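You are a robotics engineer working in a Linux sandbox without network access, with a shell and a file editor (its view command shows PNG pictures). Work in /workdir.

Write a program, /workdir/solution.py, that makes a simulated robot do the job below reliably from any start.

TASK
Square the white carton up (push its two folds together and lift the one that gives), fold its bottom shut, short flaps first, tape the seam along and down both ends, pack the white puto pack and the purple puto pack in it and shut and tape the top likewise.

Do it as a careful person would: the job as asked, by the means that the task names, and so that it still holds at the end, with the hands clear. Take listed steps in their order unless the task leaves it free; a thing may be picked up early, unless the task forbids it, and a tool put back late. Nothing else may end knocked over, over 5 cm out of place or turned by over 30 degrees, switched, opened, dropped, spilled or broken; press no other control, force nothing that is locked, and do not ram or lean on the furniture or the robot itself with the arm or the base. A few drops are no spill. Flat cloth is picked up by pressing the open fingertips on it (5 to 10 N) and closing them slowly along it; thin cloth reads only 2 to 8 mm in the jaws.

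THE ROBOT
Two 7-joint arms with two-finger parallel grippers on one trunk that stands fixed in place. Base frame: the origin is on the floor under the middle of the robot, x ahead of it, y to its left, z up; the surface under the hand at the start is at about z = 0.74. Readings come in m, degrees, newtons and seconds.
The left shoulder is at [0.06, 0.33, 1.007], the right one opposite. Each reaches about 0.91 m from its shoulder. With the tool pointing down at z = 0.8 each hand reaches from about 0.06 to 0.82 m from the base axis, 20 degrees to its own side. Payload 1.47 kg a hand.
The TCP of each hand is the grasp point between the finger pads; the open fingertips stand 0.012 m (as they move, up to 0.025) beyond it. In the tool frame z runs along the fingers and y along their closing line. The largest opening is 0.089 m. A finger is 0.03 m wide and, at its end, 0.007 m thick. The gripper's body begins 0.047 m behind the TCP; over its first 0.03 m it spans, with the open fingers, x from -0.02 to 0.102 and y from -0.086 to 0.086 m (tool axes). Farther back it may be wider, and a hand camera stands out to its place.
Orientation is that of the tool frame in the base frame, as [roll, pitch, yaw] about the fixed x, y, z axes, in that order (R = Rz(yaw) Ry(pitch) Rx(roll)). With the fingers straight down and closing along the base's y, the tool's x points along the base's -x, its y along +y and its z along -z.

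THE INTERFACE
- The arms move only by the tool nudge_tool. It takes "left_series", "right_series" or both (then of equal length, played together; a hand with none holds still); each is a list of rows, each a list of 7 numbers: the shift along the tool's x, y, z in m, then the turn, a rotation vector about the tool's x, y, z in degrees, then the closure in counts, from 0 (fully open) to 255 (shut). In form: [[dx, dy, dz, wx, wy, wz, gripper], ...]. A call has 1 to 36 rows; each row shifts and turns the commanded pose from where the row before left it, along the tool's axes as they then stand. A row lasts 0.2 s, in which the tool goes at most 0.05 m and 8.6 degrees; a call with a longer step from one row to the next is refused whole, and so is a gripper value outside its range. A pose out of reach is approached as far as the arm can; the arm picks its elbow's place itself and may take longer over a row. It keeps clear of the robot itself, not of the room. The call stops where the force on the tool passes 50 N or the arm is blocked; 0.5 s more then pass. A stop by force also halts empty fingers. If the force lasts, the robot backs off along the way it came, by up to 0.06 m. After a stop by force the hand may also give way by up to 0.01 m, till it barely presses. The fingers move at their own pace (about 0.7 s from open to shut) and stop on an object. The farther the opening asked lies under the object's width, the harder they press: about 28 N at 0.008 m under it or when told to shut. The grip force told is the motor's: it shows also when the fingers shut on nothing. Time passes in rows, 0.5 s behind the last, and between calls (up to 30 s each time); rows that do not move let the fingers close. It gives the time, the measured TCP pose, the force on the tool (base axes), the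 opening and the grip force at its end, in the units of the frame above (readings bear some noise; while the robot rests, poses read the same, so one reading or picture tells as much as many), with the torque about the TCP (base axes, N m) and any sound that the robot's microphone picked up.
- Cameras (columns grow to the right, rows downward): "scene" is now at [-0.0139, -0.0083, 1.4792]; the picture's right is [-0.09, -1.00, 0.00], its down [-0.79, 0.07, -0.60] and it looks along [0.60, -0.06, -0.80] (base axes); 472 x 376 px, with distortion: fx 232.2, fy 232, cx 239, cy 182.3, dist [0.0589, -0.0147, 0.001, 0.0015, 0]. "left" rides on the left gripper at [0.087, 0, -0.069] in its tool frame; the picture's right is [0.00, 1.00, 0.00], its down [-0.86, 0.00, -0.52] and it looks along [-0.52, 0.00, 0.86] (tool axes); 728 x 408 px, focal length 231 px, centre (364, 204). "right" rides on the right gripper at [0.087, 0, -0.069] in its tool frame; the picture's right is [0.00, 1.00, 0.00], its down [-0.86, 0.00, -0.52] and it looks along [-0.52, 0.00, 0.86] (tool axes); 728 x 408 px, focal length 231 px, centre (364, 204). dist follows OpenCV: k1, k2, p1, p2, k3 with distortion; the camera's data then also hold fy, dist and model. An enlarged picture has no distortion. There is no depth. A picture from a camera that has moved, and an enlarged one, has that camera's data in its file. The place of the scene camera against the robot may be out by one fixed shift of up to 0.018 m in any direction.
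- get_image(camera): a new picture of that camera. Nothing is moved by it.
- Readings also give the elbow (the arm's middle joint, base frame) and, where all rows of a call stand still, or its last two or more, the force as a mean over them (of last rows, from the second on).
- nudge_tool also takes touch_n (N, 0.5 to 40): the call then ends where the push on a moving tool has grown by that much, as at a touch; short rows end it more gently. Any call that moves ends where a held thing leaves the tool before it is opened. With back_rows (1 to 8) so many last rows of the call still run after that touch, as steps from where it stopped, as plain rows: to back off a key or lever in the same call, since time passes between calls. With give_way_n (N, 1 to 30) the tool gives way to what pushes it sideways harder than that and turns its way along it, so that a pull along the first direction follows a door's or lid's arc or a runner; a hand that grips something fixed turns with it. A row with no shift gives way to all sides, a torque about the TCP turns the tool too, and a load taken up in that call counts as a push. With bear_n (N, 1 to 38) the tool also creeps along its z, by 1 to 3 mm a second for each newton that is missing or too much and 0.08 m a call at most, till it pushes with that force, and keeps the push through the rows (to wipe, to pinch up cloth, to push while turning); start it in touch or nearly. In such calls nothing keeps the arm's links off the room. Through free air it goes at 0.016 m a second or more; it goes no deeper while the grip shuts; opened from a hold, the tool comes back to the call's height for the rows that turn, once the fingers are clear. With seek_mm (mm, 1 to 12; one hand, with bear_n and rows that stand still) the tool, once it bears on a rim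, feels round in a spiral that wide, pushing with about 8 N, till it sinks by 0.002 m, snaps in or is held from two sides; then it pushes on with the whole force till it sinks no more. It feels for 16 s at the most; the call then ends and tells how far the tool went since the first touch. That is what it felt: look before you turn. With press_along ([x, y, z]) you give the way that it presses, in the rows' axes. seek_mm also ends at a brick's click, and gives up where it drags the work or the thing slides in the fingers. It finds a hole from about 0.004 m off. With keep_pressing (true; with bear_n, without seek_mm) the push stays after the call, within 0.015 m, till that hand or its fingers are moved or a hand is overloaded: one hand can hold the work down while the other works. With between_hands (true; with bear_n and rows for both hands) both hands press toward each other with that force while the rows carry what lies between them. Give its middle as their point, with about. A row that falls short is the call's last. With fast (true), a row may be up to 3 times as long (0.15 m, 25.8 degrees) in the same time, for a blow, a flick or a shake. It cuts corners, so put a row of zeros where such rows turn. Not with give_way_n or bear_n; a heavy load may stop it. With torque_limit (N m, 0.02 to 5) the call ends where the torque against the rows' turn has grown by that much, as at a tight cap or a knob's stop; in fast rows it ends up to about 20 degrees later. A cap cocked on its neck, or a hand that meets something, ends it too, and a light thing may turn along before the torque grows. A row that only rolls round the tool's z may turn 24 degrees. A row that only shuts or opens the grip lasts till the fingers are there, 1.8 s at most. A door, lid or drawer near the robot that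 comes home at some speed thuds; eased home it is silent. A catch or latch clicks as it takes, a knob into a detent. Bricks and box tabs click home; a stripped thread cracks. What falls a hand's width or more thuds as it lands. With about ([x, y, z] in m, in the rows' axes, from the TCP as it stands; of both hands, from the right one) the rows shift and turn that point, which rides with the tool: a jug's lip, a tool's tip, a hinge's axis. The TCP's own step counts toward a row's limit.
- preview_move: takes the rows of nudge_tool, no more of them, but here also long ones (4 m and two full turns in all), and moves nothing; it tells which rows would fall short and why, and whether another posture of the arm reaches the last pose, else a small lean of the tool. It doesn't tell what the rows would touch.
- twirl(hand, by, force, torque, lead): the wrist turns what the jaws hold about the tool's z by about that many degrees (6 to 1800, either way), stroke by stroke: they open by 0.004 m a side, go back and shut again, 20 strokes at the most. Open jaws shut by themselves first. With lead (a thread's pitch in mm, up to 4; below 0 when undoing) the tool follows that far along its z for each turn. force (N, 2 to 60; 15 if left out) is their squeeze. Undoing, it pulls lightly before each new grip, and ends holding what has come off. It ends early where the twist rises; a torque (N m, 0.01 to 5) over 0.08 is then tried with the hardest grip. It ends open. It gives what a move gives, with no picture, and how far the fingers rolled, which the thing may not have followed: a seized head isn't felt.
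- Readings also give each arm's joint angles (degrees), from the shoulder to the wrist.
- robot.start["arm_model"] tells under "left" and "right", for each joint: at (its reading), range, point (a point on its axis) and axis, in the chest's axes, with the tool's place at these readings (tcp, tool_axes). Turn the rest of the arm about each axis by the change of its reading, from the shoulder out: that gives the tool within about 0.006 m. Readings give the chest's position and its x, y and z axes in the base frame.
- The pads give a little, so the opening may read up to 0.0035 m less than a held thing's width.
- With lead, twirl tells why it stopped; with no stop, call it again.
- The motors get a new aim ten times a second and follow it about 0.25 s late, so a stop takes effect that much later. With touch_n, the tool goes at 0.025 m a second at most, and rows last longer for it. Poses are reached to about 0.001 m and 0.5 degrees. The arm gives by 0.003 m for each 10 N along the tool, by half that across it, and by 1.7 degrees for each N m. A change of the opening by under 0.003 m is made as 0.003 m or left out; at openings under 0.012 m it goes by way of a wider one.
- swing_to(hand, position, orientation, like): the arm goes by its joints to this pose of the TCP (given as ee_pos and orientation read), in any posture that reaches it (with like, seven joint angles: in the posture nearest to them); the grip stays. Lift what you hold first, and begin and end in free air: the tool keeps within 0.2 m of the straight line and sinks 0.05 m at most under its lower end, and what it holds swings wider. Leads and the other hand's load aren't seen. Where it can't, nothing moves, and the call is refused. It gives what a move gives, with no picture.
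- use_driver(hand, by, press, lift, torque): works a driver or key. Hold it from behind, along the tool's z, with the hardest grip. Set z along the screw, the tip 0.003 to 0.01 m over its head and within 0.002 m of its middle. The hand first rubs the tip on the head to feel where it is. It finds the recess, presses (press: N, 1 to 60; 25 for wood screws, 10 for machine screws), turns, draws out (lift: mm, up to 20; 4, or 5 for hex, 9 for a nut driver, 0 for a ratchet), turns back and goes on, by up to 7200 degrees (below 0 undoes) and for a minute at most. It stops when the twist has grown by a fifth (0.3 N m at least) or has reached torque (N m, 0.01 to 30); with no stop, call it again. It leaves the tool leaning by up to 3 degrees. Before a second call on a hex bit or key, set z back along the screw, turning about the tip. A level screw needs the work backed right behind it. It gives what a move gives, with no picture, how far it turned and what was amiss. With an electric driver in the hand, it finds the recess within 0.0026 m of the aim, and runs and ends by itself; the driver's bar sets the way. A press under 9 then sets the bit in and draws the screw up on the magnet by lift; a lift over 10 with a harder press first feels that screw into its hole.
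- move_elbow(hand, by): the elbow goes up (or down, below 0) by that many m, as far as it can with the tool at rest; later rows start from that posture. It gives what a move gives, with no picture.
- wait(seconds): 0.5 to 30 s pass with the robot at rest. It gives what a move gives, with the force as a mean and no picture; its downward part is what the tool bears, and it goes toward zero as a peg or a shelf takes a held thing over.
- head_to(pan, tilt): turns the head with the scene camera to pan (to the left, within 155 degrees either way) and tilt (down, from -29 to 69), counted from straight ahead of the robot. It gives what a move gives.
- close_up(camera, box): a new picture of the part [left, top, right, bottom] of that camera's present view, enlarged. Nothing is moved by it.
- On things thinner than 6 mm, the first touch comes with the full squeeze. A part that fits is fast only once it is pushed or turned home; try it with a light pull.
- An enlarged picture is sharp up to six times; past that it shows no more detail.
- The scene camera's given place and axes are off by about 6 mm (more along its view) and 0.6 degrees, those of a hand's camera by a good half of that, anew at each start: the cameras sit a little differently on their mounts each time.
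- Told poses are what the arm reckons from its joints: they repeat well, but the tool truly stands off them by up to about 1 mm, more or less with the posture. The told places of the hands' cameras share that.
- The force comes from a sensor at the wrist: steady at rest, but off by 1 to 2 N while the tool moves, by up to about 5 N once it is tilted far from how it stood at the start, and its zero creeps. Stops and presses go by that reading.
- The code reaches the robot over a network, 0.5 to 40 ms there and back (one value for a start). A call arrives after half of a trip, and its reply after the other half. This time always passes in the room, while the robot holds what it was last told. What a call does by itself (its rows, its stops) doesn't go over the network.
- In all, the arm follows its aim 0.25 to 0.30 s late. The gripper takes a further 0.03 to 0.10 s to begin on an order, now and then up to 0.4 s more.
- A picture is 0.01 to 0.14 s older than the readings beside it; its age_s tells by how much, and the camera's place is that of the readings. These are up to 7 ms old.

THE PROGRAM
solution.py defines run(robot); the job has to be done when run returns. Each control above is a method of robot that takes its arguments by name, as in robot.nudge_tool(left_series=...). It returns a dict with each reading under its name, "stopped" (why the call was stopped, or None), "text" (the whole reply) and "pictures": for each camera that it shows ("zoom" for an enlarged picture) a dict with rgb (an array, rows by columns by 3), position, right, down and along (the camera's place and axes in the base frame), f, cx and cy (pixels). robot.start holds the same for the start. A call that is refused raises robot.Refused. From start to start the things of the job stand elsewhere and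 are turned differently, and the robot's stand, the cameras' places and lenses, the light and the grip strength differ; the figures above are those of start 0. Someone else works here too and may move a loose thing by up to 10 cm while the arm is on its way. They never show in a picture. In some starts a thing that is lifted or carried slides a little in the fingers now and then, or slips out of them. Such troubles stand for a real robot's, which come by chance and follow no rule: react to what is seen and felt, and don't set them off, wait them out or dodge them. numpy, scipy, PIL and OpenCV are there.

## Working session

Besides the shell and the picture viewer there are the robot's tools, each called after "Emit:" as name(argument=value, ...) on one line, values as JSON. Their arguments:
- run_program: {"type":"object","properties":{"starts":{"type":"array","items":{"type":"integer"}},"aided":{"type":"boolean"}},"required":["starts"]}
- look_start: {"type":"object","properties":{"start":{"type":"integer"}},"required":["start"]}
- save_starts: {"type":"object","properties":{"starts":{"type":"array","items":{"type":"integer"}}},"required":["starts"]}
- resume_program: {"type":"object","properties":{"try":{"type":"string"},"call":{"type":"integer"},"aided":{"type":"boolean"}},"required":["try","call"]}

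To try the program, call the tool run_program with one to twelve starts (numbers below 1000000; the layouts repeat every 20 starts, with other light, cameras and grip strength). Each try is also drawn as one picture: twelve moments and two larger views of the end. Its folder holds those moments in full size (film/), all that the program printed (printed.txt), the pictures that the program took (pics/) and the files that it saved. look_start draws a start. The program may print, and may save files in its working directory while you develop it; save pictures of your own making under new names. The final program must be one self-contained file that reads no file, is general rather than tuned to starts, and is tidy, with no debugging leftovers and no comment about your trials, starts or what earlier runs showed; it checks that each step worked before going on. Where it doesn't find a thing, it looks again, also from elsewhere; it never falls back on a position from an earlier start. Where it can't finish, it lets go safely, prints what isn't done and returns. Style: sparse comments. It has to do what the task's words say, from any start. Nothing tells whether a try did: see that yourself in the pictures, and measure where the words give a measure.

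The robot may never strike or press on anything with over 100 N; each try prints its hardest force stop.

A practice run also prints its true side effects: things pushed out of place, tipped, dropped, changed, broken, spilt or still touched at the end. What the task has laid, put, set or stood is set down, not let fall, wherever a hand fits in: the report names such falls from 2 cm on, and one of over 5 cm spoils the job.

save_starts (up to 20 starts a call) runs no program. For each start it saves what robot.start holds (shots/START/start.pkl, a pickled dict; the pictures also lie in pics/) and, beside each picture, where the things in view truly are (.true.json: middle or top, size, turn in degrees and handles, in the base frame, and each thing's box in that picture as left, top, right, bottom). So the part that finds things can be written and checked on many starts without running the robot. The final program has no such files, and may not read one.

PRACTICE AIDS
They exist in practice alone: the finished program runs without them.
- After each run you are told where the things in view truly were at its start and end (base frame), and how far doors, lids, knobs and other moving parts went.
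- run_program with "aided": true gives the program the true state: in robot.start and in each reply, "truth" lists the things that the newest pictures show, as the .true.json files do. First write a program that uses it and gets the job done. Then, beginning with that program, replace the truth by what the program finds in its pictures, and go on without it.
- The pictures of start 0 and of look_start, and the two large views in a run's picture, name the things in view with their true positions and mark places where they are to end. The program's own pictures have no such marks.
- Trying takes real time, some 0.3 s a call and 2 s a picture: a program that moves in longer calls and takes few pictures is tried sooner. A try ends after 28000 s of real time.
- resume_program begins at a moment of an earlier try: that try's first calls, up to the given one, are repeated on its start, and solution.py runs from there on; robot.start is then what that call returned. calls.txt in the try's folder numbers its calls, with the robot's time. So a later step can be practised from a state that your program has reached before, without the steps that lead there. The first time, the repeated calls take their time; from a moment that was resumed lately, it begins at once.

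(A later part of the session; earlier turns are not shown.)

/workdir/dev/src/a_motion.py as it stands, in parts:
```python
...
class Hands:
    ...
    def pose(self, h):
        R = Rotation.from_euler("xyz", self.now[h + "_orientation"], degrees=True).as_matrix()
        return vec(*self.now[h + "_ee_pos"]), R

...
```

Emit:
run_program(starts=[21,24,25,27,28,30,33,35,36,37,38,39], aided=true)

```text
start 21: the program ran to its end; ended at 727 s after 449 calls; force stops 0; side effects: none; picture: runs/059_start21/film.png
truly, at the start (base frame, m): white carton middle [0.459, -0.1, 0.741], turned -73.0 degrees; white puto pack middle [0.425, 0.087, 0.762], turned 13.0 degrees; white carton inside top [0.416, -0.113, 0.818], turned -73.0 degrees; purple puto pack middle [0.54, 0.217, 0.762], turned -20.0 degrees; white carton back bottom flap middle [0.418, -0.269, 0.75], turned to 0.0 degrees (shut 90.0, open 0.0); white carton back wall middle [0.503, -0.243, 0.75], turned to 178.0 degrees (shut 90.0, open 0.0); white carton front bottom flap middle [0.375, -0.125, 0.741], turned to 0.0 degrees (shut 90.0, open 0.0); white carton left bottom flap middle [0.368, -0.091, 0.748], turned to 0.0 degrees (shut 90.0, open 0.0); white carton left wall middle [0.449, -0.066, 0.748], turned to 2.0 degrees (shut 90.0, open 0.0); white carton back top flap middle [0.587, -0.218, 0.75], turned to 0.0 degrees (shut 90.0, open 0.0); white carton front top flap middle [0.543, -0.074, 0.741], turned to 0.0 degrees (shut 90.0, open 0.0); white carton left top flap middle [0.53, -0.042, 0.748], turned to 0.0 degrees (shut 90.0, open 0.0)
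truly, at the end (base frame, m): white carton middle [0.539, -0.16, 0.791], turned -90.0 degrees; white carton right top flap middle [0.462, -0.234, 0.838], turned to 89.9 degrees (shut 90.0, open 0.0); white carton left top flap middle [0.462, -0.087, 0.838], turned to 89.9 degrees (shut 90.0, open 0.0); white carton left wall middle [0.462, -0.049, 0.791], turned to 89.9 degrees (shut 90.0, open 0.0); white carton right wall middle [0.462, -0.272, 0.791], turned to 89.9 degrees (shut 90.0, open 0.0); red tape gun middle [0.57, -0.512, 0.769], turned 13.0 degrees; white carton front top flap middle [0.501, -0.16, 0.841], turned to 90.2 degrees (shut 90.0, open 0.0); white carton back top flap middle [0.423, -0.16, 0.841], turned to 90.1 degrees (shut 90.0, open 0.0); white carton back wall middle [0.385, -0.16, 0.791], turned to 90.1 degrees (shut 90.0, open 0.0)
truly, parts that move: white carton back bottom flap turns from 90 (shut) to 0 (open) degrees: 0 at the start, 0 to 90.3 on the way, 90 at the end; white carton back wall turns from 90 (shut) to 0 (open) degrees: 178 at the start, 45 to 178 on the way, 90.1 at the end; white carton front bottom flap turns from 90 (shut) to 0 (open) degrees: 0 at the start, 0 to 90.3 on the way, 90 at the end; white carton left bottom flap turns from 90 (shut) to 0 (open) degrees: 0 at the start, 0 to 120.8 on the way, 89.7 at the end; white carton left wall turns from 90 (shut) to 0 (open) degrees: 2 at the start, 2 to 135 on the way, 89.9 at the end; white carton back top flap turns from 90 (shut) to 0 (open) degrees: 0 at the start, -2.9 to 90.3 on the way, 90.1 at the end; white carton front top flap turns from 90 (shut) to 0 (open) degrees: 0 at the start, -1.5 to 90.3 on the way, 90.2 at the end; white carton left top flap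 turns from 90 (shut) to 0 (open) degrees: 0 at the start, 0 to 116.8 on the way, 89.9 at the end

start 24: the program ran to its end; ended at 730 s after 456 calls; force stops 0; side effects: none; picture: runs/059_start24/film.png
truly, at the start (base frame, m): white puto pack middle [0.546, 0.198, 0.762], turned 14.0 degrees; white carton inside top [0.461, -0.044, 0.818], turned -114.0 degrees; purple puto pack middle [0.474, 0.313, 0.762], turned 10.0 degrees; white carton left wall middle [0.515, -0.03, 0.748], turned to 2.0 degrees (shut 90.0, open 0.0); white carton left top flap middle [0.593, -0.063, 0.748], turned to 0.0 degrees (shut 90.0, open 0.0); white carton front top flap middle [0.582, -0.097, 0.741], turned to 0.0 degrees (shut 90.0, open 0.0); white carton back wall middle [0.442, -0.199, 0.75], turned to 178.0 degrees (shut 90.0, open 0.0); white carton left bottom flap middle [0.438, 0.004, 0.748], turned to 0.0 degrees (shut 90.0, open 0.0); white carton front bottom flap middle [0.421, -0.027, 0.741], turned to 0.0 degrees (shut 90.0, open 0.0); white carton back top flap middle [0.522, -0.234, 0.75], turned to 0.0 degrees (shut 90.0, open 0.0); white carton back bottom flap middle [0.361, -0.164, 0.75], turned to 0.0 degrees (shut 90.0, open 0.0); red tape gun middle [0.541, -0.434, 0.769], turned 27.0 degrees
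truly, at the end (base frame, m): white carton middle [0.528, -0.161, 0.791], turned -90.0 degrees; white carton right top flap middle [0.452, -0.234, 0.838], turned to 89.9 degrees (shut 90.0, open 0.0); white carton left top flap middle [0.451, -0.087, 0.838], turned to 89.9 degrees (shut 90.0, open 0.0); white carton right wall middle [0.451, -0.272, 0.791], turned to 89.9 degrees (shut 90.0, open 0.0); white carton left wall middle [0.451, -0.049, 0.791], turned to 89.9 degrees (shut 90.0, open 0.0); red tape gun middle [0.541, -0.435, 0.769], turned 27.0 degrees; white carton front top flap middle [0.49, -0.161, 0.841], turned to 90.2 degrees (shut 90.0, open 0.0); white carton back top flap middle [0.413, -0.161, 0.841], turned to 90.1 degrees (shut 90.0, open 0.0); white carton back wall middle [0.375, -0.161, 0.791], turned to 90.1 degrees (shut 90.0, open 0.0)
truly, parts that move: white carton left wall turns from 90 (shut) to 0 (open) degrees: 2 at the start, 2 to 134.8 on the way, 89.9 at the end; white carton left top flap turns from 90 (shut) to 0 (open) degrees: 0 at the start, 0 to 113.8 on the way, 89.9 at the end; white carton front top flap turns from 90 (shut) to 0 (open) degrees: 0 at the start, -1.7 to 90.3 on the way, 90.2 at the end; white carton back wall turns from 90 (shut) to 0 (open) degrees: 178 at the start, 45.2 to 178 on the way, 90.1 at the end; white carton left bottom flap turns from 90 (shut) to 0 (open) degrees: 0 at the start, 0 to 115.4 on the way, 89.7 at the end; white carton front bottom flap turns from 90 (shut) to 0 (open) degrees: 0 at the start, 0 to 90.3 on the way, 90 at the end; white carton back top flap turns from 90 (shut) to 0 (open) degrees: 0 at the start, -2.9 to 90.3 on the way, 90.1 at the end; white carton back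 bottom flap turns from 90 (shut) to 0 (open) degrees: 0 at the start, 0 to 90.3 on the way, 90 at the end

start 25: the program ran to its end; ended at 528 s after 331 calls; force stops 0; side effects: none; picture: runs/059_start25/film.png
truly, at the start (base frame, m): white carton middle [0.361, -0.173, 0.741], turned -100.0 degrees; white puto pack middle [0.523, 0.027, 0.762], turned -173.0 degrees; white carton inside top [0.317, -0.165, 0.818], turned -100.0 degrees; purple puto pack middle [0.358, 0.167, 0.762], turned -153.0 degrees; white carton back wall middle [0.336, -0.32, 0.75], turned to 178.0 degrees (shut 90.0, open 0.0); white carton back top flap middle [0.423, -0.335, 0.75], turned to 0.0 degrees (shut 90.0, open 0.0); white carton front top flap middle [0.448, -0.188, 0.741], turned to 0.0 degrees (shut 90.0, open 0.0); white carton left wall middle [0.367, -0.138, 0.748], turned to 2.0 degrees (shut 90.0, open 0.0); white carton left top flap middle [0.451, -0.153, 0.748], turned to 0.0 degrees (shut 90.0, open 0.0); white carton back bottom flap middle [0.249, -0.306, 0.75], turned to 0.0 degrees (shut 90.0, open 0.0); white carton front bottom flap middle [0.275, -0.158, 0.741], turned to 0.0 degrees (shut 90.0, open 0.0); white carton left bottom flap middle [0.284, -0.124, 0.748], turned to 0.0 degrees (shut 90.0, open 0.0); carton leaflet middle [0.747, -0.157, 0.873], turned -89.0 degrees
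truly, at the end (base frame, m): white carton middle [0.455, -0.397, 0.783], turned -91.0 degrees; white puto pack middle [0.413, 0.338, 0.762], turned 180.0 degrees; purple puto pack middle [0.381, 0.479, 0.762], turned -180.0 degrees; white carton back top flap middle [0.378, -0.397, 0.941], turned to 1.5 degrees (shut 90.0, open 0.0); white carton right top flap middle [0.438, -0.508, 0.896], turned to 1.2 degrees (shut 90.0, open 0.0); white carton back wall middle [0.328, -0.396, 0.869], turned to 90.6 degrees (shut 90.0, open 0.0); white carton right wall middle [0.39, -0.508, 0.826], turned to 89.4 degrees (shut 90.0, open 0.0); white carton left top flap middle [0.44, -0.292, 0.895], turned to 9.8 degrees (shut 90.0, open 0.0); white carton front top flap middle [0.504, -0.397, 0.856], turned to 0.4 degrees (shut 90.0, open 0.0); white carton right bottom flap middle [0.363, -0.47, 0.786], turned to 87.5 degrees (shut 90.0, open 0.0); white carton back bottom flap middle [0.311, -0.396, 0.791], turned to 51.1 degrees (shut 90.0, open 0.0); white carton left wall middle [0.393, -0.285, 0.826], turned to 89.4 degrees (shut 90.0, open 0.0); red tape gun middle [0.412, -0.647, 0.789], turned 90.0 degrees; white carton left bottom flap middle [0.366, -0.322, 0.786], turned to 87.8 degrees (shut 90.0, open 0.0); white carton front bottom flap middle [0.389, -0.396, 0.741], turned to 55.9 degrees (shut 90.0, open 0.0)
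truly, parts that move: white carton back wall turns from 90 (shut) to 0 (open) degrees: 178 at the start, 45.1 to 178 on the way, 90.6 at the end; white carton back top flap turns from 90 (shut) to 0 (open) degrees: 0 at the start, 0 to 3.1 on the way, 1.5 at the end; white carton front top flap turns from 90 (shut) to 0 (open) degrees: 0 at the start, -0.9 to 1.3 on the way, 0.4 at the end; white carton left wall turns from 90 (shut) to 0 (open) degrees: 2 at the start, 2 to 134.9 on the way, 89.4 at the end; white carton left top flap turns from 90 (shut) to 0 (open) degrees: 0 at the start, 0 to 9.8 on the way, 9.8 at the end; white carton back bottom flap turns from 90 (shut) to 0 (open) degrees: 0 at the start, 0 to 90.3 on the way, 51.1 at the end; white carton front bottom flap turns from 90 (shut) to 0 (open) degrees: 0 at the start, 0 to 90.3 on the way, 55.9 at the end; white carton left bottom flap turns from 90 (shut) to 0 (open) degrees: 0 at the start, 0 to 112.8 on the way, 87.8 at the end
FAILED Trouble('stopped in row 4 (left hand): the held thing left the tool; the commanded pose is now the measured one') ['attempt:801', 'pack:445', 'go:208', 'w:856', 'move:195']

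start 27: the program ran to its end; ended at 607 s after 374 calls; force stops 0; side effects: none; picture: runs/059_start27/film.png
truly, at the start (base frame, m): white puto pack middle [0.481, 0.16, 0.762], turned 176.0 degrees; white carton inside top [0.494, -0.036, 0.818], turned -103.0 degrees; purple puto pack middle [0.483, 0.319, 0.762], turned -67.0 degrees; white carton back bottom flap middle [0.417, -0.172, 0.75], turned to 0.0 degrees (shut 90.0, open 0.0); white carton back wall middle [0.503, -0.192, 0.75], turned to 178.0 degrees (shut 90.0, open 0.0); white carton front bottom flap middle [0.452, -0.026, 0.741], turned to 0.0 degrees (shut 90.0, open 0.0); white carton left bottom flap middle [0.463, 0.008, 0.748], turned to 0.0 degrees (shut 90.0, open 0.0); white carton left wall middle [0.545, -0.012, 0.748], turned to 2.0 degrees (shut 90.0, open 0.0); white carton back top flap middle [0.588, -0.212, 0.75], turned to 0.0 degrees (shut 90.0, open 0.0); white carton front top flap middle [0.623, -0.066, 0.741], turned to 0.0 degrees (shut 90.0, open 0.0); white carton left top flap middle [0.627, -0.031, 0.748], turned to 0.0 degrees (shut 90.0, open 0.0); red tape gun middle [0.578, -0.459, 0.769], turned 16.0 degrees
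truly, at the end (base frame, m): white carton middle [0.577, -0.16, 0.791], turned -90.0 degrees; white puto pack middle [0.541, -0.158, 0.769], turned 91.0 degrees; purple puto pack middle [0.464, -0.159, 0.769], turned -91.0 degrees; red tape gun middle [0.607, -0.552, 0.769], turned 21.0 degrees; white carton right wall middle [0.5, -0.271, 0.791], turned to 89.9 degrees (shut 90.0, open 0.0); white carton right top flap middle [0.5, -0.233, 0.84], turned to 86.8 degrees (shut 90.0, open 0.0); white carton left top flap middle [0.501, -0.086, 0.84], turned to 86.8 degrees (shut 90.0, open 0.0); white carton left wall middle [0.501, -0.048, 0.791], turned to 89.9 degrees (shut 90.0, open 0.0); white carton right bottom flap middle [0.5, -0.233, 0.745], turned to 89.7 degrees (shut 90.0, open 0.0); white carton back top flap middle [0.452, -0.16, 0.867], turned to 46.9 degrees (shut 90.0, open 0.0); white carton front top flap middle [0.549, -0.16, 0.867], turned to 47.6 degrees (shut 90.0, open 0.0); white carton back wall middle [0.424, -0.16, 0.791], turned to 90.1 degrees (shut 90.0, open 0.0); carton leaflet middle [0.835, 0.035, 0.873], turned -92.0 degrees
truly, parts that move: white carton back bottom flap turns from 90 (shut) to 0 (open) degrees: 0 at the start, -0.2 to 90.3 on the way, 90 at the end; white carton back wall turns from 90 (shut) to 0 (open) degrees: 178 at the start, 45.1 to 178 on the way, 90.1 at the end; white carton front bottom flap turns from 90 (shut) to 0 (open) degrees: 0 at the start, 0 to 90.3 on the way, 90 at the end; white carton left bottom flap turns from 90 (shut) to 0 (open) degrees: 0 at the start, 0 to 113.9 on the way, 89.7 at the end; white carton left wall turns from 90 (shut) to 0 (open) degrees: 2 at the start, 2 to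 134.9 on the way, 89.9 at the end; white carton back top flap turns from 90 (shut) to 0 (open) degrees: 0 at the start, -3 to 85.9 on the way, 46.9 at the end; white carton front top flap turns from 90 (shut) to 0 (open) degrees: 0 at the start, -1.5 to 87.2 on the way, 47.6 at the end; white carton left top flap turns from 90 (shut) to 0 (open) degrees: 0 at the start, 0 to 112.9 on the way, 86.8 at the end
FAILED Trouble('stopped in row 3 (right hand): the arm was blocked; the commanded pose is now the measured one') ['attempt:804', 'back_off:791', 'shift:211', 'w:856', 'move:195']

start 28: the program ran to its end; ended at 731 s after 447 calls; force stops 0; side effects: none; picture: runs/059_start28/film.png
truly, at the start (base frame, m): white carton middle [0.47, -0.127, 0.741], turned -65.0 degrees; white puto pack middle [0.543, 0.059, 0.762], turned -7.0 degrees; white carton inside top [0.429, -0.146, 0.818], turned -65.0 degrees; purple puto pack middle [0.456, 0.2, 0.762], turned 15.0 degrees; white carton back bottom flap middle [0.453, -0.3, 0.75], turned to 0.0 degrees (shut 90.0, open 0.0); white carton front bottom flap middle [0.39, -0.165, 0.741], turned to 0.0 degrees (shut 90.0, open 0.0); white carton left bottom flap middle [0.378, -0.131, 0.748], turned to 0.0 degrees (shut 90.0, open 0.0); white carton back wall middle [0.533, -0.263, 0.75], turned to 178.0 degrees (shut 90.0, open 0.0); white carton left top flap middle [0.532, -0.06, 0.748], turned to 0.0 degrees (shut 90.0, open 0.0); white carton left wall middle [0.455, -0.096, 0.748], turned to 2.0 degrees (shut 90.0, open 0.0); white carton front top flap middle [0.549, -0.09, 0.741], turned to 0.0 degrees (shut 90.0, open 0.0); white carton back top flap middle [0.613, -0.226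, 0.75], turned to 0.0 degrees (shut 90.0, open 0.0); red tape gun middle [0.481, -0.487, 0.769], turned -3.0 degrees
truly, at the end (base frame, m): white carton middle [0.56, -0.161, 0.791], turned -90.0 degrees; white carton right top flap middle [0.484, -0.235, 0.838], turned to 89.9 degrees (shut 90.0, open 0.0); white carton left top flap middle [0.484, -0.088, 0.838], turned to 89.9 degrees (shut 90.0, open 0.0); red tape gun middle [0.481, -0.486, 0.769], turned -3.0 degrees; white carton right wall middle [0.484, -0.273, 0.791], turned to 90.0 degrees (shut 90.0, open 0.0); white carton left wall middle [0.484, -0.05, 0.791], turned to 90.0 degrees (shut 90.0, open 0.0); white carton back top flap middle [0.445, -0.161, 0.841], turned to 90.1 degrees (shut 90.0, open 0.0); white carton front top flap middle [0.522, -0.161, 0.841], turned to 90.3 degrees (shut 90.0, open 0.0); white carton back wall middle [0.407, -0.161, 0.791], turned to 90.0 degrees (shut 90.0, open 0.0)
truly, parts that move: white carton back bottom flap turns from 90 (shut) to 0 (open) degrees: 0 at the start, 0 to 90.3 on the way, 90 at the end; white carton front bottom flap turns from 90 (shut) to 0 (open) degrees: 0 at the start, 0 to 90.3 on the way, 90 at the end; white carton left bottom flap turns from 90 (shut) to 0 (open) degrees: 0 at the start, 0 to 111.6 on the way, 89.7 at the end; white carton back wall turns from 90 (shut) to 0 (open) degrees: 178 at the start, 45.2 to 178 on the way, 90 at the end; white carton left top flap turns from 90 (shut) to 0 (open) degrees: 0 at the start, 0 to 114.2 on the way, 89.9 at the end; white carton left wall turns from 90 (shut) to 0 (open) degrees: 2 at the start, 2 to 134.8 on the way, 90 at the end; white carton front top flap turns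 from 90 (shut) to 0 (open) degrees: 0 at the start, -1.6 to 90.3 on the way, 90.3 at the end; white carton back top flap turns from 90 (shut) to 0 (open) degrees: 0 at the start, -3.2 to 90.3 on the way, 90.1 at the end

start 30: the program ran to its end; ended at 281 s after 175 calls; force stops 0; side effects: none; picture: runs/059_start30/film.png
truly, at the start (base frame, m): white puto pack middle [0.542, 0.16, 0.762], turned 176.0 degrees; white carton inside top [0.519, -0.02, 0.818], turned -106.0 degrees; purple puto pack middle [0.613, 0.264, 0.762], turned 13.0 degrees; white carton back bottom flap middle [0.436, -0.152, 0.75], turned to 0.0 degrees (shut 90.0, open 0.0); white carton back wall middle [0.52, -0.177, 0.75], turned to 178.0 degrees (shut 90.0, open 0.0); white carton front bottom flap middle [0.478, -0.008, 0.741], turned to 0.0 degrees (shut 90.0, open 0.0); white carton back top flap middle [0.605, -0.201, 0.75], turned to 0.0 degrees (shut 90.0, open 0.0); white carton left bottom flap middle [0.491, 0.024, 0.748], turned to 0.0 degrees (shut 90.0, open 0.0); white carton left wall middle [0.572, 0.001, 0.748], turned to 2.0 degrees (shut 90.0, open 0.0); white carton front top flap middle [0.647, -0.057, 0.741], turned to 0.0 degrees (shut 90.0, open 0.0); white carton left top flap middle [0.653, -0.023, 0.748], turned to 0.0 degrees (shut 90.0, open 0.0); red tape gun middle [0.547, -0.409, 0.769], turned -3.0 degrees
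truly, at the end (base frame, m): white carton middle [0.424, -0.161, 0.865], turned -90.0 degrees; white puto pack middle [0.451, 0.34, 0.762], turned 180.0 degrees; white carton inside top [0.501, -0.161, 0.91], turned -90.0 degrees; purple puto pack middle [0.45, 0.48, 0.762], turned 0.0 degrees; red tape gun middle [0.438, -0.548, 0.769], turned 18.0 degrees; white carton left bottom flap middle [0.501, -0.087, 0.914], turned to 86.7 degrees (shut 90.0, open 0.0); white carton left wall middle [0.501, -0.049, 0.865], turned to 89.9 degrees (shut 90.0, open 0.0); white carton right wall middle [0.501, -0.273, 0.865], turned to 89.9 degrees (shut 90.0, open 0.0); white carton front bottom flap middle [0.452, -0.161, 0.942], turned to 46.2 degrees (shut 90.0, open 0.0); white carton back bottom flap middle [0.55, -0.161, 0.942], turned to 46.6 degrees (shut 90.0, open 0.0); white carton right bottom flap middle [0.501, -0.235, 0.914], turned to 86.7 degrees (shut 90.0, open 0.0); white carton left top flap middle [0.501, -0.049, 0.781], turned to -0.0 degrees (shut 90.0, open 0.0); white carton right top flap middle [0.501, -0.273, 0.781], turned to -0.0 degrees (shut 90.0, open 0.0); white carton back wall middle [0.578, -0.161, 0.865], turned to 90.1 degrees (shut 90.0, open 0.0)
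truly, parts that move: white carton back bottom flap turns from 90 (shut) to 0 (open) degrees: 0 at the start, 0 to 86.7 on the way, 46.6 at the end; white carton back wall turns from 90 (shut) to 0 (open) degrees: 178 at the start, 45.1 to 178 on the way, 90.1 at the end; white carton front bottom flap turns from 90 (shut) to 0 (open) degrees: 0 at the start, 0 to 85 on the way, 46.2 at the end; white carton back top flap turns from 90 (shut) to 0 (open) degrees: 0 at the start, 0 to 3.1 on the way, 1.2 at the end; white carton left bottom flap turns from 90 (shut) to 0 (open) degrees: 0 at the start, 0 to 118.7 on the way, 86.7 at the end; white carton left wall turns from 90 (shut) to 0 (open) degrees: 2 at the start, 2 to 134.9 on the way, 89.9 at the end; white carton front top flap turns from 90 (shut) to 0 (open) degrees: 0 at the start, -1.4 to 1.1 on the way, 0.3 at the end; white carton left top flap turns from 90 (shut) to 0 (open) degrees: 0 at the start, 0 to 0 on the way, -0 at the end
FAILED Trouble('stopped in row 3 (right hand): the arm was blocked; the commanded pose is now the measured one') ['attempt:804', 'back_off:792', 'shift:211', 'w:856', 'move:195']

start 33: the program ran to its end; ended at 518 s after 329 calls; force stops 0; side effects: none; picture: runs/059_start33/film.png
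truly, at the start (base frame, m): white carton middle [0.435, -0.069, 0.741], turned -116.0 degrees; white puto pack middle [0.494, 0.134, 0.762], turned -14.0 degrees; white carton inside top [0.395, -0.049, 0.818], turned -116.0 degrees; purple puto pack middle [0.536, 0.291, 0.762], turned -27.0 degrees; white carton back wall middle [0.368, -0.203, 0.75], turned to 178.0 degrees (shut 90.0, open 0.0); white carton back top flap middle [0.447, -0.242, 0.75], turned to 0.0 degrees (shut 90.0, open 0.0); white carton front top flap middle [0.514, -0.108, 0.741], turned to 0.0 degrees (shut 90.0, open 0.0); white carton left wall middle [0.451, -0.037, 0.748], turned to 2.0 degrees (shut 90.0, open 0.0); white carton left top flap middle [0.526, -0.075, 0.748], turned to 0.0 degrees (shut 90.0, open 0.0); white carton back bottom flap middle [0.289, -0.164, 0.75], turned to 0.0 degrees (shut 90.0, open 0.0); white carton front bottom flap middle [0.356, -0.03, 0.741], turned to 0.0 degrees (shut 90.0, open 0.0); white carton left bottom flap middle [0.375, 0.0, 0.748], turned to 0.0 degrees (shut 90.0, open 0.0); red tape gun middle [0.498, -0.4, 0.769], turned 14.0 degrees; carton leaflet middle [0.823, -0.116, 0.873], turned -105.0 degrees; steamer cloth middle [0.772, 0.415, 0.767], its own corners [[0.694, 0.468, 0.743], [0.661, 0.364, 0.742], [0.806, 0.344, 0.74], [0.8, 0.553, 0.787]], 25% lying open
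truly, at the end (base frame, m): white carton middle [0.421, -0.477, 0.784], turned -104.0 degrees; white puto pack middle [0.43, 0.342, 0.762], turned 0.0 degrees; purple puto pack middle [0.38, 0.481, 0.762], turned 0.0 degrees; white carton back top flap middle [0.341, -0.456, 0.939], turned to 1.0 degrees (shut 90.0, open 0.0); white carton left top flap middle [0.43, -0.363, 0.896], turned to -0.9 degrees (shut 90.0, open 0.0); white carton right top flap middle [0.374, -0.58, 0.896], turned to 0.0 degrees (shut 90.0, open 0.0); white carton back wall middle [0.296, -0.444, 0.865], turned to 90.1 degrees (shut 90.0, open 0.0); white carton front top flap middle [0.466, -0.488, 0.859], turned to 0.1 degrees (shut 90.0, open 0.0); white carton left wall middle [0.386, -0.352, 0.824], turned to 89.9 degrees (shut 90.0, open 0.0); white carton back bottom flap middle [0.283, -0.441, 0.787], turned to 52.3 degrees (shut 90.0, open 0.0); white carton left bottom flap middle [0.352, -0.383, 0.784], turned to 87.7 degrees (shut 90.0, open 0.0); white carton right bottom flap middle [0.316, -0.525, 0.784], turned to 87.7 degrees (shut 90.0, open 0.0); white carton front bottom flap middle [0.359, -0.461, 0.741], turned to 58.1 degrees (shut 90.0, open 0.0); red tape gun middle [0.518, -0.547, 0.769], turned 17.0 degrees; steamer cloth middle [0.772, 0.415, 0.767], its own corners [[0.694, 0.468, 0.743], [0.661, 0.364, 0.742], [0.806, 0.344, 0.74], [0.8, 0.553, 0.787]], 25% lying open
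truly, parts that move: white carton back wall turns from 90 (shut) to 0 (open) degrees: 178 at the start, 45 to 178 on the way, 90.1 at the end; white carton back top flap turns from 90 (shut) to 0 (open) degrees: 0 at the start, -0.1 to 3.1 on the way, 1 at the end; white carton front top flap turns from 90 (shut) to 0 (open) degrees: 0 at the start, -1.4 to 1.1 on the way, 0.1 at the end; white carton left wall turns from 90 (shut) to 0 (open) degrees: 2 at the start, 2 to 135 on the way, 89.9 at the end; white carton left top flap turns from 90 (shut) to 0 (open) degrees: 0 at the start, -0.9 to 1.6 on the way, -0.9 at the end; white carton back bottom flap turns from 90 (shut) to 0 (open) degrees: 0 at the start, -0.1 to 90.3 on the way, 52.3 at the end; white carton front bottom flap turns from 90 (shut) to 0 (open) degrees: 0 at the start, 0 to 90.3 on the way, 58.1 at the end; white carton left bottom flap turns from 90 (shut) to 0 (open) degrees: 0 at the start, 0 to 121.6 on the way, 87.7 at the end
FAILED Trouble("out of the left arm's reach") ['attempt:801', 'pack:446', 'approach:383', 'travel:258', 'posture:251']

start 35: the program ran to its end; ended at 320 s after 207 calls; force stops 0; side effects: none; picture: runs/059_start35/film.png
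truly, at the start (base frame, m): white puto pack middle [0.562, 0.101, 0.762], turned 3.0 degrees; white carton inside top [0.551, -0.07, 0.818], turned -99.0 degrees; purple puto pack middle [0.616, 0.253, 0.762], turned 173.0 degrees; white carton back bottom flap middle [0.485, -0.211, 0.75], turned to 0.0 degrees (shut 90.0, open 0.0); white carton front bottom flap middle [0.508, -0.063, 0.741], turned to 0.0 degrees (shut 90.0, open 0.0); white carton left bottom flap middle [0.517, -0.029, 0.748], turned to 0.0 degrees (shut 90.0, open 0.0); white carton back wall middle [0.571, -0.225, 0.75], turned to 178.0 degrees (shut 90.0, open 0.0); white carton left wall middle [0.6, -0.042, 0.748], turned to 2.0 degrees (shut 90.0, open 0.0)
truly, at the end (base frame, m): white carton middle [0.425, -0.16, 0.865], turned -90.0 degrees; white puto pack middle [0.45, 0.341, 0.762], turned 0.0 degrees; white carton inside top [0.501, -0.16, 0.91], turned -90.0 degrees; purple puto pack middle [0.451, 0.48, 0.762], turned 180.0 degrees; white carton left bottom flap middle [0.502, -0.086, 0.914], turned to 86.8 degrees (shut 90.0, open 0.0); white carton left wall middle [0.502, -0.048, 0.865], turned to 89.9 degrees (shut 90.0, open 0.0); red tape gun middle [0.564, -0.536, 0.767], turned 2.0 degrees; white carton front bottom flap middle [0.452, -0.16, 0.942], turned to 46.5 degrees (shut 90.0, open 0.0); white carton back bottom flap middle [0.55, -0.16, 0.941], turned to 46.9 degrees (shut 90.0, open 0.0); white carton left top flap middle [0.502, -0.048, 0.781], turned to 0.0 degrees (shut 90.0, open 0.0); white carton right wall middle [0.501, -0.272, 0.865], turned to 89.9 degrees (shut 90.0, open 0.0); white carton right bottom flap middle [0.501, -0.234, 0.914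], turned to 86.7 degrees (shut 90.0, open 0.0); white carton back wall middle [0.578, -0.16, 0.865], turned to 90.1 degrees (shut 90.0, open 0.0); white carton right top flap middle [0.5, -0.272, 0.781], turned to -0.0 degrees (shut 90.0, open 0.0)
truly, parts that move: white carton back bottom flap turns from 90 (shut) to 0 (open) degrees: 0 at the start, 0 to 86.7 on the way, 46.9 at the end; white carton front bottom flap turns from 90 (shut) to 0 (open) degrees: 0 at the start, 0 to 85.4 on the way, 46.5 at the end; white carton left bottom flap turns from 90 (shut) to 0 (open) degrees: 0 at the start, 0 to 116.7 on the way, 86.8 at the end; white carton back wall turns from 90 (shut) to 0 (open) degrees: 178 at the start, 45.2 to 178 on the way, 90.1 at the end; white carton left wall turns from 90 (shut) to 0 (open) degrees: 2 at the start, 2 to 134.8 on the way, 89.9 at the end; white carton back top flap turns from 90 (shut) to 0 (open) degrees: 0 at the start, 0 to 3.8 on the way, 1.3 at the end; white carton right bottom flap turns from 90 (shut) to 0 (open) degrees: -0 at the start, -0 to 114.7 on the way, 86.7 at the end; white carton right wall turns from 90 (shut) to 0 (open) degrees: 2 at the start, 2 to 134.8 on the way, 89.9 at the end
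FAILED Trouble('a finger came down on the tape gun') ['shut:813', 'attempt:801', 'tape:774', 'take_gun:671', 'grip_gun:648']

start 36: the program ran to its end; ended at 733 s after 449 calls; force stops 0; side effects: none; picture: runs/059_start36/film.png
truly, at the start (base frame, m): white carton middle [0.516, -0.065, 0.741], turned -90.0 degrees; white puto pack middle [0.546, 0.12, 0.762], turned -2.0 degrees; white carton inside top [0.471, -0.065, 0.818], turned -90.0 degrees; purple puto pack middle [0.489, 0.246, 0.762], turned -7.0 degrees; white carton back bottom flap middle [0.428, -0.215, 0.75], turned to 0.0 degrees (shut 90.0, open 0.0); white carton back wall middle [0.516, -0.215, 0.75], turned to 178.0 degrees (shut 90.0, open 0.0); white carton front bottom flap middle [0.428, -0.065, 0.741], turned to 0.0 degrees (shut 90.0, open 0.0); white carton left bottom flap middle [0.431, -0.03, 0.748], turned to 0.0 degrees (shut 90.0, open 0.0); white carton left wall middle [0.516, -0.03, 0.748], turned to 2.0 degrees (shut 90.0, open 0.0); white carton left top flap middle [0.601, -0.03, 0.748], turned to 0.0 degrees (shut 90.0, open 0.0); white carton back top flap middle [0.604, -0.215, 0.75], turned to 0.0 degrees (shut 90.0, open 0.0); white carton front top flap middle [0.604, -0.065, 0.741], turned to 0.0 degrees (shut 90.0, open 0.0); red tape gun middle [0.54, -0.466, 0.769], turned 10.0 degrees
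truly, at the end (base frame, m): white carton middle [0.573, -0.16, 0.791], turned -90.0 degrees; white carton right top flap middle [0.496, -0.233, 0.838], turned to 90.0 degrees (shut 90.0, open 0.0); white carton left top flap middle [0.497, -0.086, 0.838], turned to 90.0 degrees (shut 90.0, open 0.0); red tape gun middle [0.539, -0.467, 0.769], turned 10.0 degrees; white carton right wall middle [0.496, -0.271, 0.791], turned to 89.9 degrees (shut 90.0, open 0.0); white carton left wall middle [0.497, -0.048, 0.791], turned to 89.9 degrees (shut 90.0, open 0.0); white carton back top flap middle [0.458, -0.159, 0.841], turned to 90.1 degrees (shut 90.0, open 0.0); white carton front top flap middle [0.535, -0.16, 0.841], turned to 90.3 degrees (shut 90.0, open 0.0); white carton back wall middle [0.42, -0.159, 0.791], turned to 90.1 degrees (shut 90.0, open 0.0)
truly, parts that move: white carton back bottom flap turns from 90 (shut) to 0 (open) degrees: 0 at the start, 0 to 90.3 on the way, 90 at the end; white carton back wall turns from 90 (shut) to 0 (open) degrees: 178 at the start, 45.1 to 178 on the way, 90.1 at the end; white carton front bottom flap turns from 90 (shut) to 0 (open) degrees: 0 at the start, 0 to 90.3 on the way, 90 at the end; white carton left bottom flap turns from 90 (shut) to 0 (open) degrees: 0 at the start, 0 to 114.7 on the way, 89.7 at the end; white carton left wall turns from 90 (shut) to 0 (open) degrees: 2 at the start, 2 to 134.9 on the way, 89.9 at the end; white carton left top flap turns from 90 (shut) to 0 (open) degrees: 0 at the start, 0 to 114.1 on the way, 90 at the end; white carton back top flap turns from 90 (shut) to 0 (open) degrees: 0 at the start, -3.1 to 90.3 on the way, 90.1 at the end; white carton front top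 flap turns from 90 (shut) to 0 (open) degrees: 0 at the start, -1.8 to 90.3 on the way, 90.3 at the end

start 37: the program ran to its end; ended at 711 s after 446 calls; force stops 0; side effects: none; picture: runs/059_start37/film.png
truly, at the start (base frame, m): white puto pack middle [0.492, 0.011, 0.762], turned -5.0 degrees; white carton inside top [0.487, -0.169, 0.818], turned -102.0 degrees; purple puto pack middle [0.455, 0.165, 0.762], turned -60.0 degrees; white carton back top flap middle [0.586, -0.343, 0.75], turned to 0.0 degrees (shut 90.0, open 0.0); white carton back wall middle [0.5, -0.325, 0.75], turned to 178.0 degrees (shut 90.0, open 0.0); white carton front top flap middle [0.617, -0.196, 0.741], turned to 0.0 degrees (shut 90.0, open 0.0); white carton back bottom flap middle [0.414, -0.307, 0.75], turned to 0.0 degrees (shut 90.0, open 0.0); white carton left top flap middle [0.621, -0.161, 0.748], turned to 0.0 degrees (shut 90.0, open 0.0); carton leaflet middle [0.822, -0.268, 0.873], turned -106.0 degrees; white carton left wall middle [0.538, -0.144, 0.748], turned to 2.0 degrees (shut 90.0, open 0.0); white carton left bottom flap middle [0.455, -0.126, 0.748], turned to 0.0 degrees (shut 90.0, open 0.0); red tape gun middle [0.487, -0.536, 0.769], turned 18.0 degrees; white carton front bottom flap middle [0.445, -0.16, 0.741], turned to 0.0 degrees (shut 90.0, open 0.0)
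truly, at the end (base frame, m): white carton middle [0.573, -0.161, 0.791], turned -90.0 degrees; white carton right top flap middle [0.496, -0.235, 0.838], turned to 89.9 degrees (shut 90.0, open 0.0); white carton left top flap middle [0.496, -0.088, 0.838], turned to 89.9 degrees (shut 90.0, open 0.0); white carton right wall middle [0.496, -0.273, 0.791], turned to 89.9 degrees (shut 90.0, open 0.0); white carton left wall middle [0.496, -0.05, 0.791], turned to 89.9 degrees (shut 90.0, open 0.0); red tape gun middle [0.487, -0.536, 0.769], turned 18.0 degrees; white carton back top flap middle [0.458, -0.161, 0.841], turned to 90.1 degrees (shut 90.0, open 0.0); white carton front top flap middle [0.535, -0.161, 0.841], turned to 90.2 degrees (shut 90.0, open 0.0); white carton back wall middle [0.42, -0.162, 0.791], turned to 90.1 degrees (shut 90.0, open 0.0); carton leaflet middle [0.822, -0.268, 0.873], turned -106.0 degrees
truly, parts that move: white carton back top flap turns from 90 (shut) to 0 (open) degrees: 0 at the start, -2.7 to 90.3 on the way, 90.1 at the end; white carton back wall turns from 90 (shut) to 0 (open) degrees: 178 at the start, 45.1 to 178 on the way, 90.1 at the end; white carton front top flap turns from 90 (shut) to 0 (open) degrees: 0 at the start, -1.6 to 90.3 on the way, 90.2 at the end; white carton back bottom flap turns from 90 (shut) to 0 (open) degrees: 0 at the start, 0 to 90.3 on the way, 90 at the end; white carton left top flap turns from 90 (shut) to 0 (open) degrees: 0 at the start, 0 to 113.8 on the way, 89.9 at the end; white carton left wall turns from 90 (shut) to 0 (open) degrees: 2 at the start, 2 to 134.9 on the way, 89.9 at the end; white carton left bottom flap turns from 90 (shut) to 0 (open) degrees: 0 at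 the start, 0 to 115.8 on the way, 89.7 at the end; white carton front bottom flap turns from 90 (shut) to 0 (open) degrees: 0 at the start, 0 to 90.3 on the way, 90 at the end

start 38: the program ran to its end; ended at 541 s after 340 calls; force stops 0; side effects: none; picture: runs/059_start38/film.png
truly, at the start (base frame, m): white carton middle [0.465, -0.074, 0.741], turned -91.0 degrees; white puto pack middle [0.496, 0.113, 0.762], turned -165.0 degrees; white carton inside top [0.42, -0.074, 0.818], turned -91.0 degrees; purple puto pack middle [0.505, 0.26, 0.762], turned -28.0 degrees; white carton back wall middle [0.463, -0.224, 0.75], turned to 178.0 degrees (shut 90.0, open 0.0); white carton back bottom flap middle [0.375, -0.223, 0.75], turned to 0.0 degrees (shut 90.0, open 0.0); white carton back top flap middle [0.551, -0.225, 0.75], turned to 0.0 degrees (shut 90.0, open 0.0); white carton front bottom flap middle [0.377, -0.074, 0.741], turned to 0.0 degrees (shut 90.0, open 0.0); white carton left bottom flap middle [0.38, -0.038, 0.748], turned to 0.0 degrees (shut 90.0, open 0.0); white carton left wall middle [0.465, -0.039, 0.748], turned to 2.0 degrees (shut 90.0, open 0.0); white carton front top flap middle [0.553, -0.075, 0.741], turned to 0.0 degrees (shut 90.0, open 0.0); white carton left top flap middle [0.549, -0.04, 0.748], turned to 0.0 degrees (shut 90.0, open 0.0); carton leaflet middle [0.749, -0.047, 0.873], turned -99.0 degrees; steamer cloth middle [0.822, 0.365, 0.767], its own corners [[0.744, 0.418, 0.743], [0.711, 0.314, 0.742], [0.856, 0.294, 0.74], [0.85, 0.503, 0.787]], 25% lying open; red tape gun middle [0.55, -0.504, 0.769], turned 9.0 degrees
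truly, at the end (base frame, m): white puto pack middle [0.463, 0.338, 0.762], turned -180.0 degrees; purple puto pack middle [0.415, 0.479, 0.762], turned 0.0 degrees; white carton front top flap middle [0.474, 0.198, 0.854], turned to 0.0 degrees (shut 90.0, open 0.0); white carton left top flap middle [0.346, 0.217, 0.895], turned to -1.1 degrees (shut 90.0, open 0.0); white carton back top flap middle [0.407, 0.112, 0.909], turned to 57.9 degrees (shut 90.0, open 0.0); white carton left wall middle [0.316, 0.178, 0.827], turned to 89.8 degrees (shut 90.0, open 0.0); white carton right top flap middle [0.522, 0.078, 0.895], turned to -0.0 degrees (shut 90.0, open 0.0); white carton back wall middle [0.365, 0.06, 0.871], turned to 90.2 degrees (shut 90.0, open 0.0); white carton front bottom flap middle [0.401, 0.105, 0.741], turned to 54.6 degrees (shut 90.0, open 0.0); white carton right wall middle [0.491, 0.039, 0.827], turned to 89.8 degrees (shut 90.0, open 0.0); white carton back bottom flap middle [0.354, 0.046, 0.794], turned to 51.7 degrees (shut 90.0, open 0.0); red tape gun middle [0.554, -0.502, 0.769], turned 5.0 degrees; steamer cloth middle [0.822, 0.365, 0.767], its own corners [[0.744, 0.418, 0.743], [0.711, 0.314, 0.742], [0.856, 0.294, 0.74], [0.85, 0.503, 0.787]], 25% lying open
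truly, parts that move: white carton back wall turns from 90 (shut) to 0 (open) degrees: 178 at the start, 45.3 to 178 on the way, 90.2 at the end; white carton back bottom flap turns from 90 (shut) to 0 (open) degrees: 0 at the start, -0.1 to 90.3 on the way, 51.7 at the end; white carton back top flap turns from 90 (shut) to 0 (open) degrees: 0 at the start, -0.1 to 107.4 on the way, 57.9 at the end; white carton front bottom flap turns from 90 (shut) to 0 (open) degrees: 0 at the start, 0 to 90.3 on the way, 54.6 at the end; white carton left bottom flap turns from 90 (shut) to 0 (open) degrees: 0 at the start, 0 to 117.7 on the way, 87.8 at the end; white carton left wall turns from 90 (shut) to 0 (open) degrees: 2 at the start, 2 to 134.7 on the way, 89.8 at the end; white carton front top flap turns from 90 (shut) to 0 (open) degrees: 0 at the start, -1.1 to 1.1 on the way, 0 at the end; white carton left top flap turns from 90 (shut) to 0 (open) degrees: 0 at the start, -1.4 to 1.5 on the way, -1.1 at the end
FAILED Trouble('the white pack caught on its way in') ['run:845', 'run:880', 'whole:826', 'attempt:801', 'pack:450']

start 39: the program ran to its end; ended at 325 s after 213 calls; force stops 0; side effects: none; picture: runs/059_start39/film.png
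truly, at the start (base frame, m): white puto pack middle [0.598, 0.133, 0.762], turned 2.0 degrees; white carton inside top [0.488, -0.086, 0.818], turned -118.0 degrees; purple puto pack middle [0.534, 0.26, 0.762], turned 164.0 degrees; white carton back bottom flap middle [0.38, -0.198, 0.75], turned to 0.0 degrees (shut 90.0, open 0.0); white carton back wall middle [0.458, -0.239, 0.75], turned to 178.0 degrees (shut 90.0, open 0.0); white carton front bottom flap middle [0.45, -0.066, 0.741], turned to 0.0 degrees (shut 90.0, open 0.0); white carton back top flap middle [0.536, -0.28, 0.75], turned to 0.0 degrees (shut 90.0, open 0.0); white carton left bottom flap middle [0.469, -0.036, 0.748], turned to 0.0 degrees (shut 90.0, open 0.0); white carton left wall middle [0.544, -0.075, 0.748], turned to 2.0 degrees (shut 90.0, open 0.0); white carton front top flap middle [0.606, -0.147, 0.741], turned to 0.0 degrees (shut 90.0, open 0.0); white carton left top flap middle [0.619, -0.115, 0.748], turned to 0.0 degrees (shut 90.0, open 0.0); red tape gun middle [0.529, -0.493, 0.769], turned 16.0 degrees
truly, at the end (base frame, m): white carton middle [0.397, -0.155, 0.865], turned -90.0 degrees; white puto pack middle [0.443, 0.34, 0.762], turned 0.0 degrees; white carton inside top [0.474, -0.156, 0.91], turned -90.0 degrees; purple puto pack middle [0.442, 0.48, 0.762], turned -180.0 degrees; white carton left bottom flap middle [0.474, -0.082, 0.914], turned to 87.3 degrees (shut 90.0, open 0.0); white carton right bottom flap middle [0.473, -0.229, 0.914], turned to 87.3 degrees (shut 90.0, open 0.0); white carton left wall middle [0.474, -0.044, 0.865], turned to 89.9 degrees (shut 90.0, open 0.0); white carton right wall middle [0.473, -0.267, 0.865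], turned to 89.9 degrees (shut 90.0, open 0.0); white carton back bottom flap middle [0.52, -0.156, 0.939], turned to 52.5 degrees (shut 90.0, open 0.0); white carton front bottom flap middle [0.427, -0.156, 0.939], turned to 52.5 degrees (shut 90.0, open 0.0); white carton left top flap middle [0.474, -0.044, 0.781], turned to -0.0 degrees (shut 90.0, open 0.0); white carton right top flap middle [0.473, -0.267, 0.781], turned to 0.1 degrees (shut 90.0, open 0.0); white carton back wall middle [0.55, -0.156, 0.865], turned to 90.1 degrees (shut 90.0, open 0.0); red tape gun middle [0.723, -0.397, 0.767], turned -179.0 degrees
truly, parts that move: white carton back bottom flap turns from 90 (shut) to 0 (open) degrees: 0 at the start, 0 to 90.3 on the way, 52.5 at the end; white carton back wall turns from 90 (shut) to 0 (open) degrees: 178 at the start, 45.3 to 178 on the way, 90.1 at the end; white carton front bottom flap turns from 90 (shut) to 0 (open) degrees: 0 at the start, 0 to 90.3 on the way, 52.5 at the end; white carton back top flap turns from 90 (shut) to 0 (open) degrees: 0 at the start, -0.2 to 2.8 on the way, 1.4 at the end; white carton left bottom flap turns from 90 (shut) to 0 (open) degrees: 0 at the start, 0 to 116.4 on the way, 87.3 at the end; white carton left wall turns from 90 (shut) to 0 (open) degrees: 2 at the start, 2 to 134.7 on the way, 89.9 at the end; white carton front top flap turns from 90 (shut) to 0 (open) degrees: 0 at the start, -1.2 to 1.2 on the way, 0.4 at the end; white carton left top flap turns from 90 (shut) to 0 (open) degrees: 0 at the start, 0 to 0 on the way, -0 at the end
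FAILED Trouble("out of the right arm's reach") ['tape:774', 'take_gun:671', 'grip_gun:642', 'travel:258', 'posture:251']
```

```bash
cd /workdir
cat dev/ev.sh dev/lg.py; dev/ev.sh 059 2>&1 | cut -c1-220 | head -150
```

```text
#!/bin/bash
# ev.sh RUN : troubles, sounds and in-hand poses of each start
for d in /workdir/runs/$1_start*; do echo "== ${d##*/}"; grep -E "^[a-z_]+: |heard: [^r]|held \[|STALE|Trouble" $d/log.txt | sed 's/ q\[[^]]*\]//; s/\b0\./\./g; s/ [rl]\[[^]]*\]//; s/!! heard://; s/  */ /g' | cut -c1-${2:-110} | tr '\n' ';' | sed 's/; held/ H/g'; echo; done
import sys,glob,re
# lg.py START PATTERN [n]: compact log lines
d=sorted(glob.glob(f'/workdir/runs/*_start{sys.argv[1]}'))[-1]
L=[re.sub(r' q\[[^]]*\]','',l.rstrip()) for l in open(d+'/log.txt')]
out=[];keep=False
for l in L:
    if re.match(r'\d+ ',l): keep=bool(re.search(sys.argv[2],l))
    if l.startswith(('Traceback','  File','During')) : keep=False
    if keep and l.strip():
        l=re.sub(r'\b0\.(\d)',r'.\1',l).replace('heard: ','').replace('tape_','').replace('_end','').replace(' (right hand)','').replace(' (left hand)','').replace(' lw=90 rw=90','')
        l=re.sub(r'stops so far[^|]*','',l)
        if l.startswith('    ') and out: out[-1]+=' <'+l.strip()+'>'
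        else: out.append(l[:int(sys.argv[4]) if len(sys.argv)>4 else 150].rstrip())
print('\n'.join(out[-int(sys.argv[3]) if len(sys.argv)>3 else 0:]))
== 059_start21
 held [.001 .001 .034] .0 3 H [ .002 -. .028] 50.0 92;344 tape_second_end:763 F[-.5 5.7 -.5] e[-2 5 8] snap  H [.002 .001 .032] .0 1 H [.001 .001 .031] .0 1 H [ .001 -.001 .03 ] 63.0 91;679 tape_second_end:763 F[-.4 6.2 
== 059_start24
 held [ .001 -. .031] .0 0 H [. .001 .03 ] 84.0 90;345 tape_second_end:763 F[.2 6.4 1.6] e[-1 6 7] snap  H [ .002 -. .03 ] .0 1 H [.002 .001 .031] .0 1 H [.001 .001 .03 ] 70.0 91;622 roll:705 F[-.4 -4.9 -.7] e[-0 -2 -1] 
== 059_start25
 held [. .001 .035] .0 6 H [.001 . .036] 158.0 84;376 put_gun:679 SW F[0 .3 4.2] thud stopped (right hand): the held thing left the tool ;tape: stopped (right hand): the held thing left the tool; the commanded pose is no
== 059_start27
 held [.003 .001 .03 ] .0 1 H [ .002 -. .031] 66.0 91;350 tape_second_end:763 F[.9 5.9 .1] e[-3 7 8] snap  H [.004 .001 .027] .0 3;365 put_gun:681 F[.2 .1 3.8] thud row 7 (right hand): the held thing left the tool ;tape:
== 059_start28
 held [. . .035] .0 6 H [.001 . .032] 109.0 89;347 tape_second_end:763 F[.7 5.3 .1] e[-2 5 6] snap  H [.003 .001 .031] .0 1 H [-. .001 .034] .0 5 H [ .001 -. .033] 83.0 90;627 roll:705 F[-.1 -5.3 -.3] snap, rip ;683 tape
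== 059_start30
tape: stopped in row 11 (right hand): the held thing left the tool; the commanded pose is now the measured one;tape: stopped in row 4 (right hand): the arm was blocked (hand on something outside); the commanded pose is n
== 059_start33
 held [. .001 .034] .0 5 H [.001 . .033] 148.0 86;313 roll:705 F[-.8 -1 6.9] e[-1 1 4] snap  H [.001 .001 .033] .0 2;tape: stopped in row 16 (right hand): the held thing left the tool; the commanded pose is now the measu
== 059_start35
269 take_gun:673 F[.3 .2 0 ] thud row 17 (right hand): the held thing left the tool ;tape: stopped in row 17 (right hand): the held thing left the tool; the commanded pose is now the measured one;tape: a finger came down
== 059_start36
 held [ .004 -.001 .031] .0 0 H [.004 .001 .031] 76.0 91;347 tape_second_end:763 F[.3 4.8 .5] e[-2 6 8] snap  H [ .006 -. .031] .0 1 H [ .003 -.001 .031] .0 0 H [ .003 -. .031] 73.0 91;630 roll:705 F[-.6 -5.1 -.8] e[0 -2
== 059_start37
 held [ .001 -. .03 ] .0 1 H [.002 . .03 ] 75.0 91;337 tape_second_end:763 F[.8 4.6 .8] e[-2 5 6] snap  H [.003 .001 .03 ] .0 1 H [.001 . .032] .0 2 H [ .002 -. .03 ] 62.0 91;610 roll:705 F[-.3 -5.4 -.7] e[1 -3 -1] snap,
== 059_start38
 held [-.001 .001 .035] .0 6 H [. .001 .034] 147.0 86 H [.003 .001 .033] .0 2;pack: the carton has been moved;pack: the white pack caught on its way in;pack: the white pack caught on its way in;pack: the white pack caugh
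== 059_start39
 held [.001 .001 .03 ] .0 1 H [ .002 -.001 .031] 68.0 91;287 roll:705 F[-.4 0 4.1] thud row 7 (right hand): the held thing left the tool ;tape: stopped in row 7 (right hand): the held thing left the tool; the commanded p
```

```bash
cd /workdir && cat > dev/ev.sh <<'E'
#!/bin/bash
# ev.sh RUN[_startN] [width]: troubles, sounds and in-hand poses of each start
case $1 in *_*) P=/workdir/runs/$1;; *) P="/workdir/runs/$1_start*";; esac
for d in $P; do echo "== ${d##*/}"; grep -E "^[a-z_]+: |heard: [^r]|held \[|STALE|^solution.Trouble|^Trouble" $d/log.txt | sed 's/ q\[[^]]*\]//; s/\b0\./\./g; s/ [rl]\[[^]]*\]//; s/!! heard://; s/  */ /g; s/; the commanded pose.*//; s/stopped in row [0-9]* //; s/ e\[[^]]*\]//' | cut -c1-${2:-110} | tr '\n' ';' | sed 's/; held/ H/g'; echo; done
E
for s in 25 27 30 33 35 38 39; do dev/ev.sh 059_start$s; done
```

```text
== 059_start25
 held [. .001 .035] .0 6 H [.001 . .036] 158.0 84;376 put_gun:679 SW F[0 .3 4.2] thud stopped (right hand): the held thing left the tool ;tape: stopped (right hand): the held thing left the tool;pack: the carton has been moved;pack: (left hand): the arm was blocked;pack: out of the left arm's reach;pack: (left hand): the held thing left the tool;
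== 059_start27
 held [.003 .001 .03 ] .0 1 H [ .002 -. .031] 66.0 91;350 tape_second_end:763 F[.9 5.9 .1] snap  H [.004 .001 .027] .0 3;365 put_gun:681 F[.2 .1 3.8] thud row 7 (right hand): the held thing left the tool ;tape: (right hand): the held thing left the tool;tape: (right hand): the arm was blocked;
== 059_start30
tape: (right hand): the held thing left the tool;tape: (right hand): the arm was blocked (hand on something outside);
== 059_start33
 held [. .001 .034] .0 5 H [.001 . .033] 148.0 86;313 roll:705 F[-.8 -1 6.9] snap  H [.001 .001 .033] .0 2;tape: (right hand): the held thing left the tool;pack: the carton has been moved;pack: the carton has been moved;pack: out of the left arm's reach;STALE;pack: out of the left arm's reach;
== 059_start35
269 take_gun:673 F[.3 .2 0 ] thud row 17 (right hand): the held thing left the tool ;tape: (right hand): the held thing left the tool;tape: a finger came down on the tape gun;tape: a finger came down on the tape gun;tape: a finger came down on the tape gun;
== 059_start38
 held [-.001 .001 .035] .0 6 H [. .001 .034] 147.0 86 H [.003 .001 .033] .0 2;pack: the carton has been moved;pack: the white pack caught on its way in;pack: the white pack caught on its way in;pack: the white pack caught on its way in;
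== 059_start39
 held [.001 .001 .03 ] .0 1 H [ .002 -.001 .031] 68.0 91;287 roll:705 F[-.4 0 4.1] thud row 7 (right hand): the held thing left the tool ;tape: (right hand): the held thing left the tool;tape: out of the right arm's reach;tape: out of the right arm's reach;tape: out of the right arm's reach;
```

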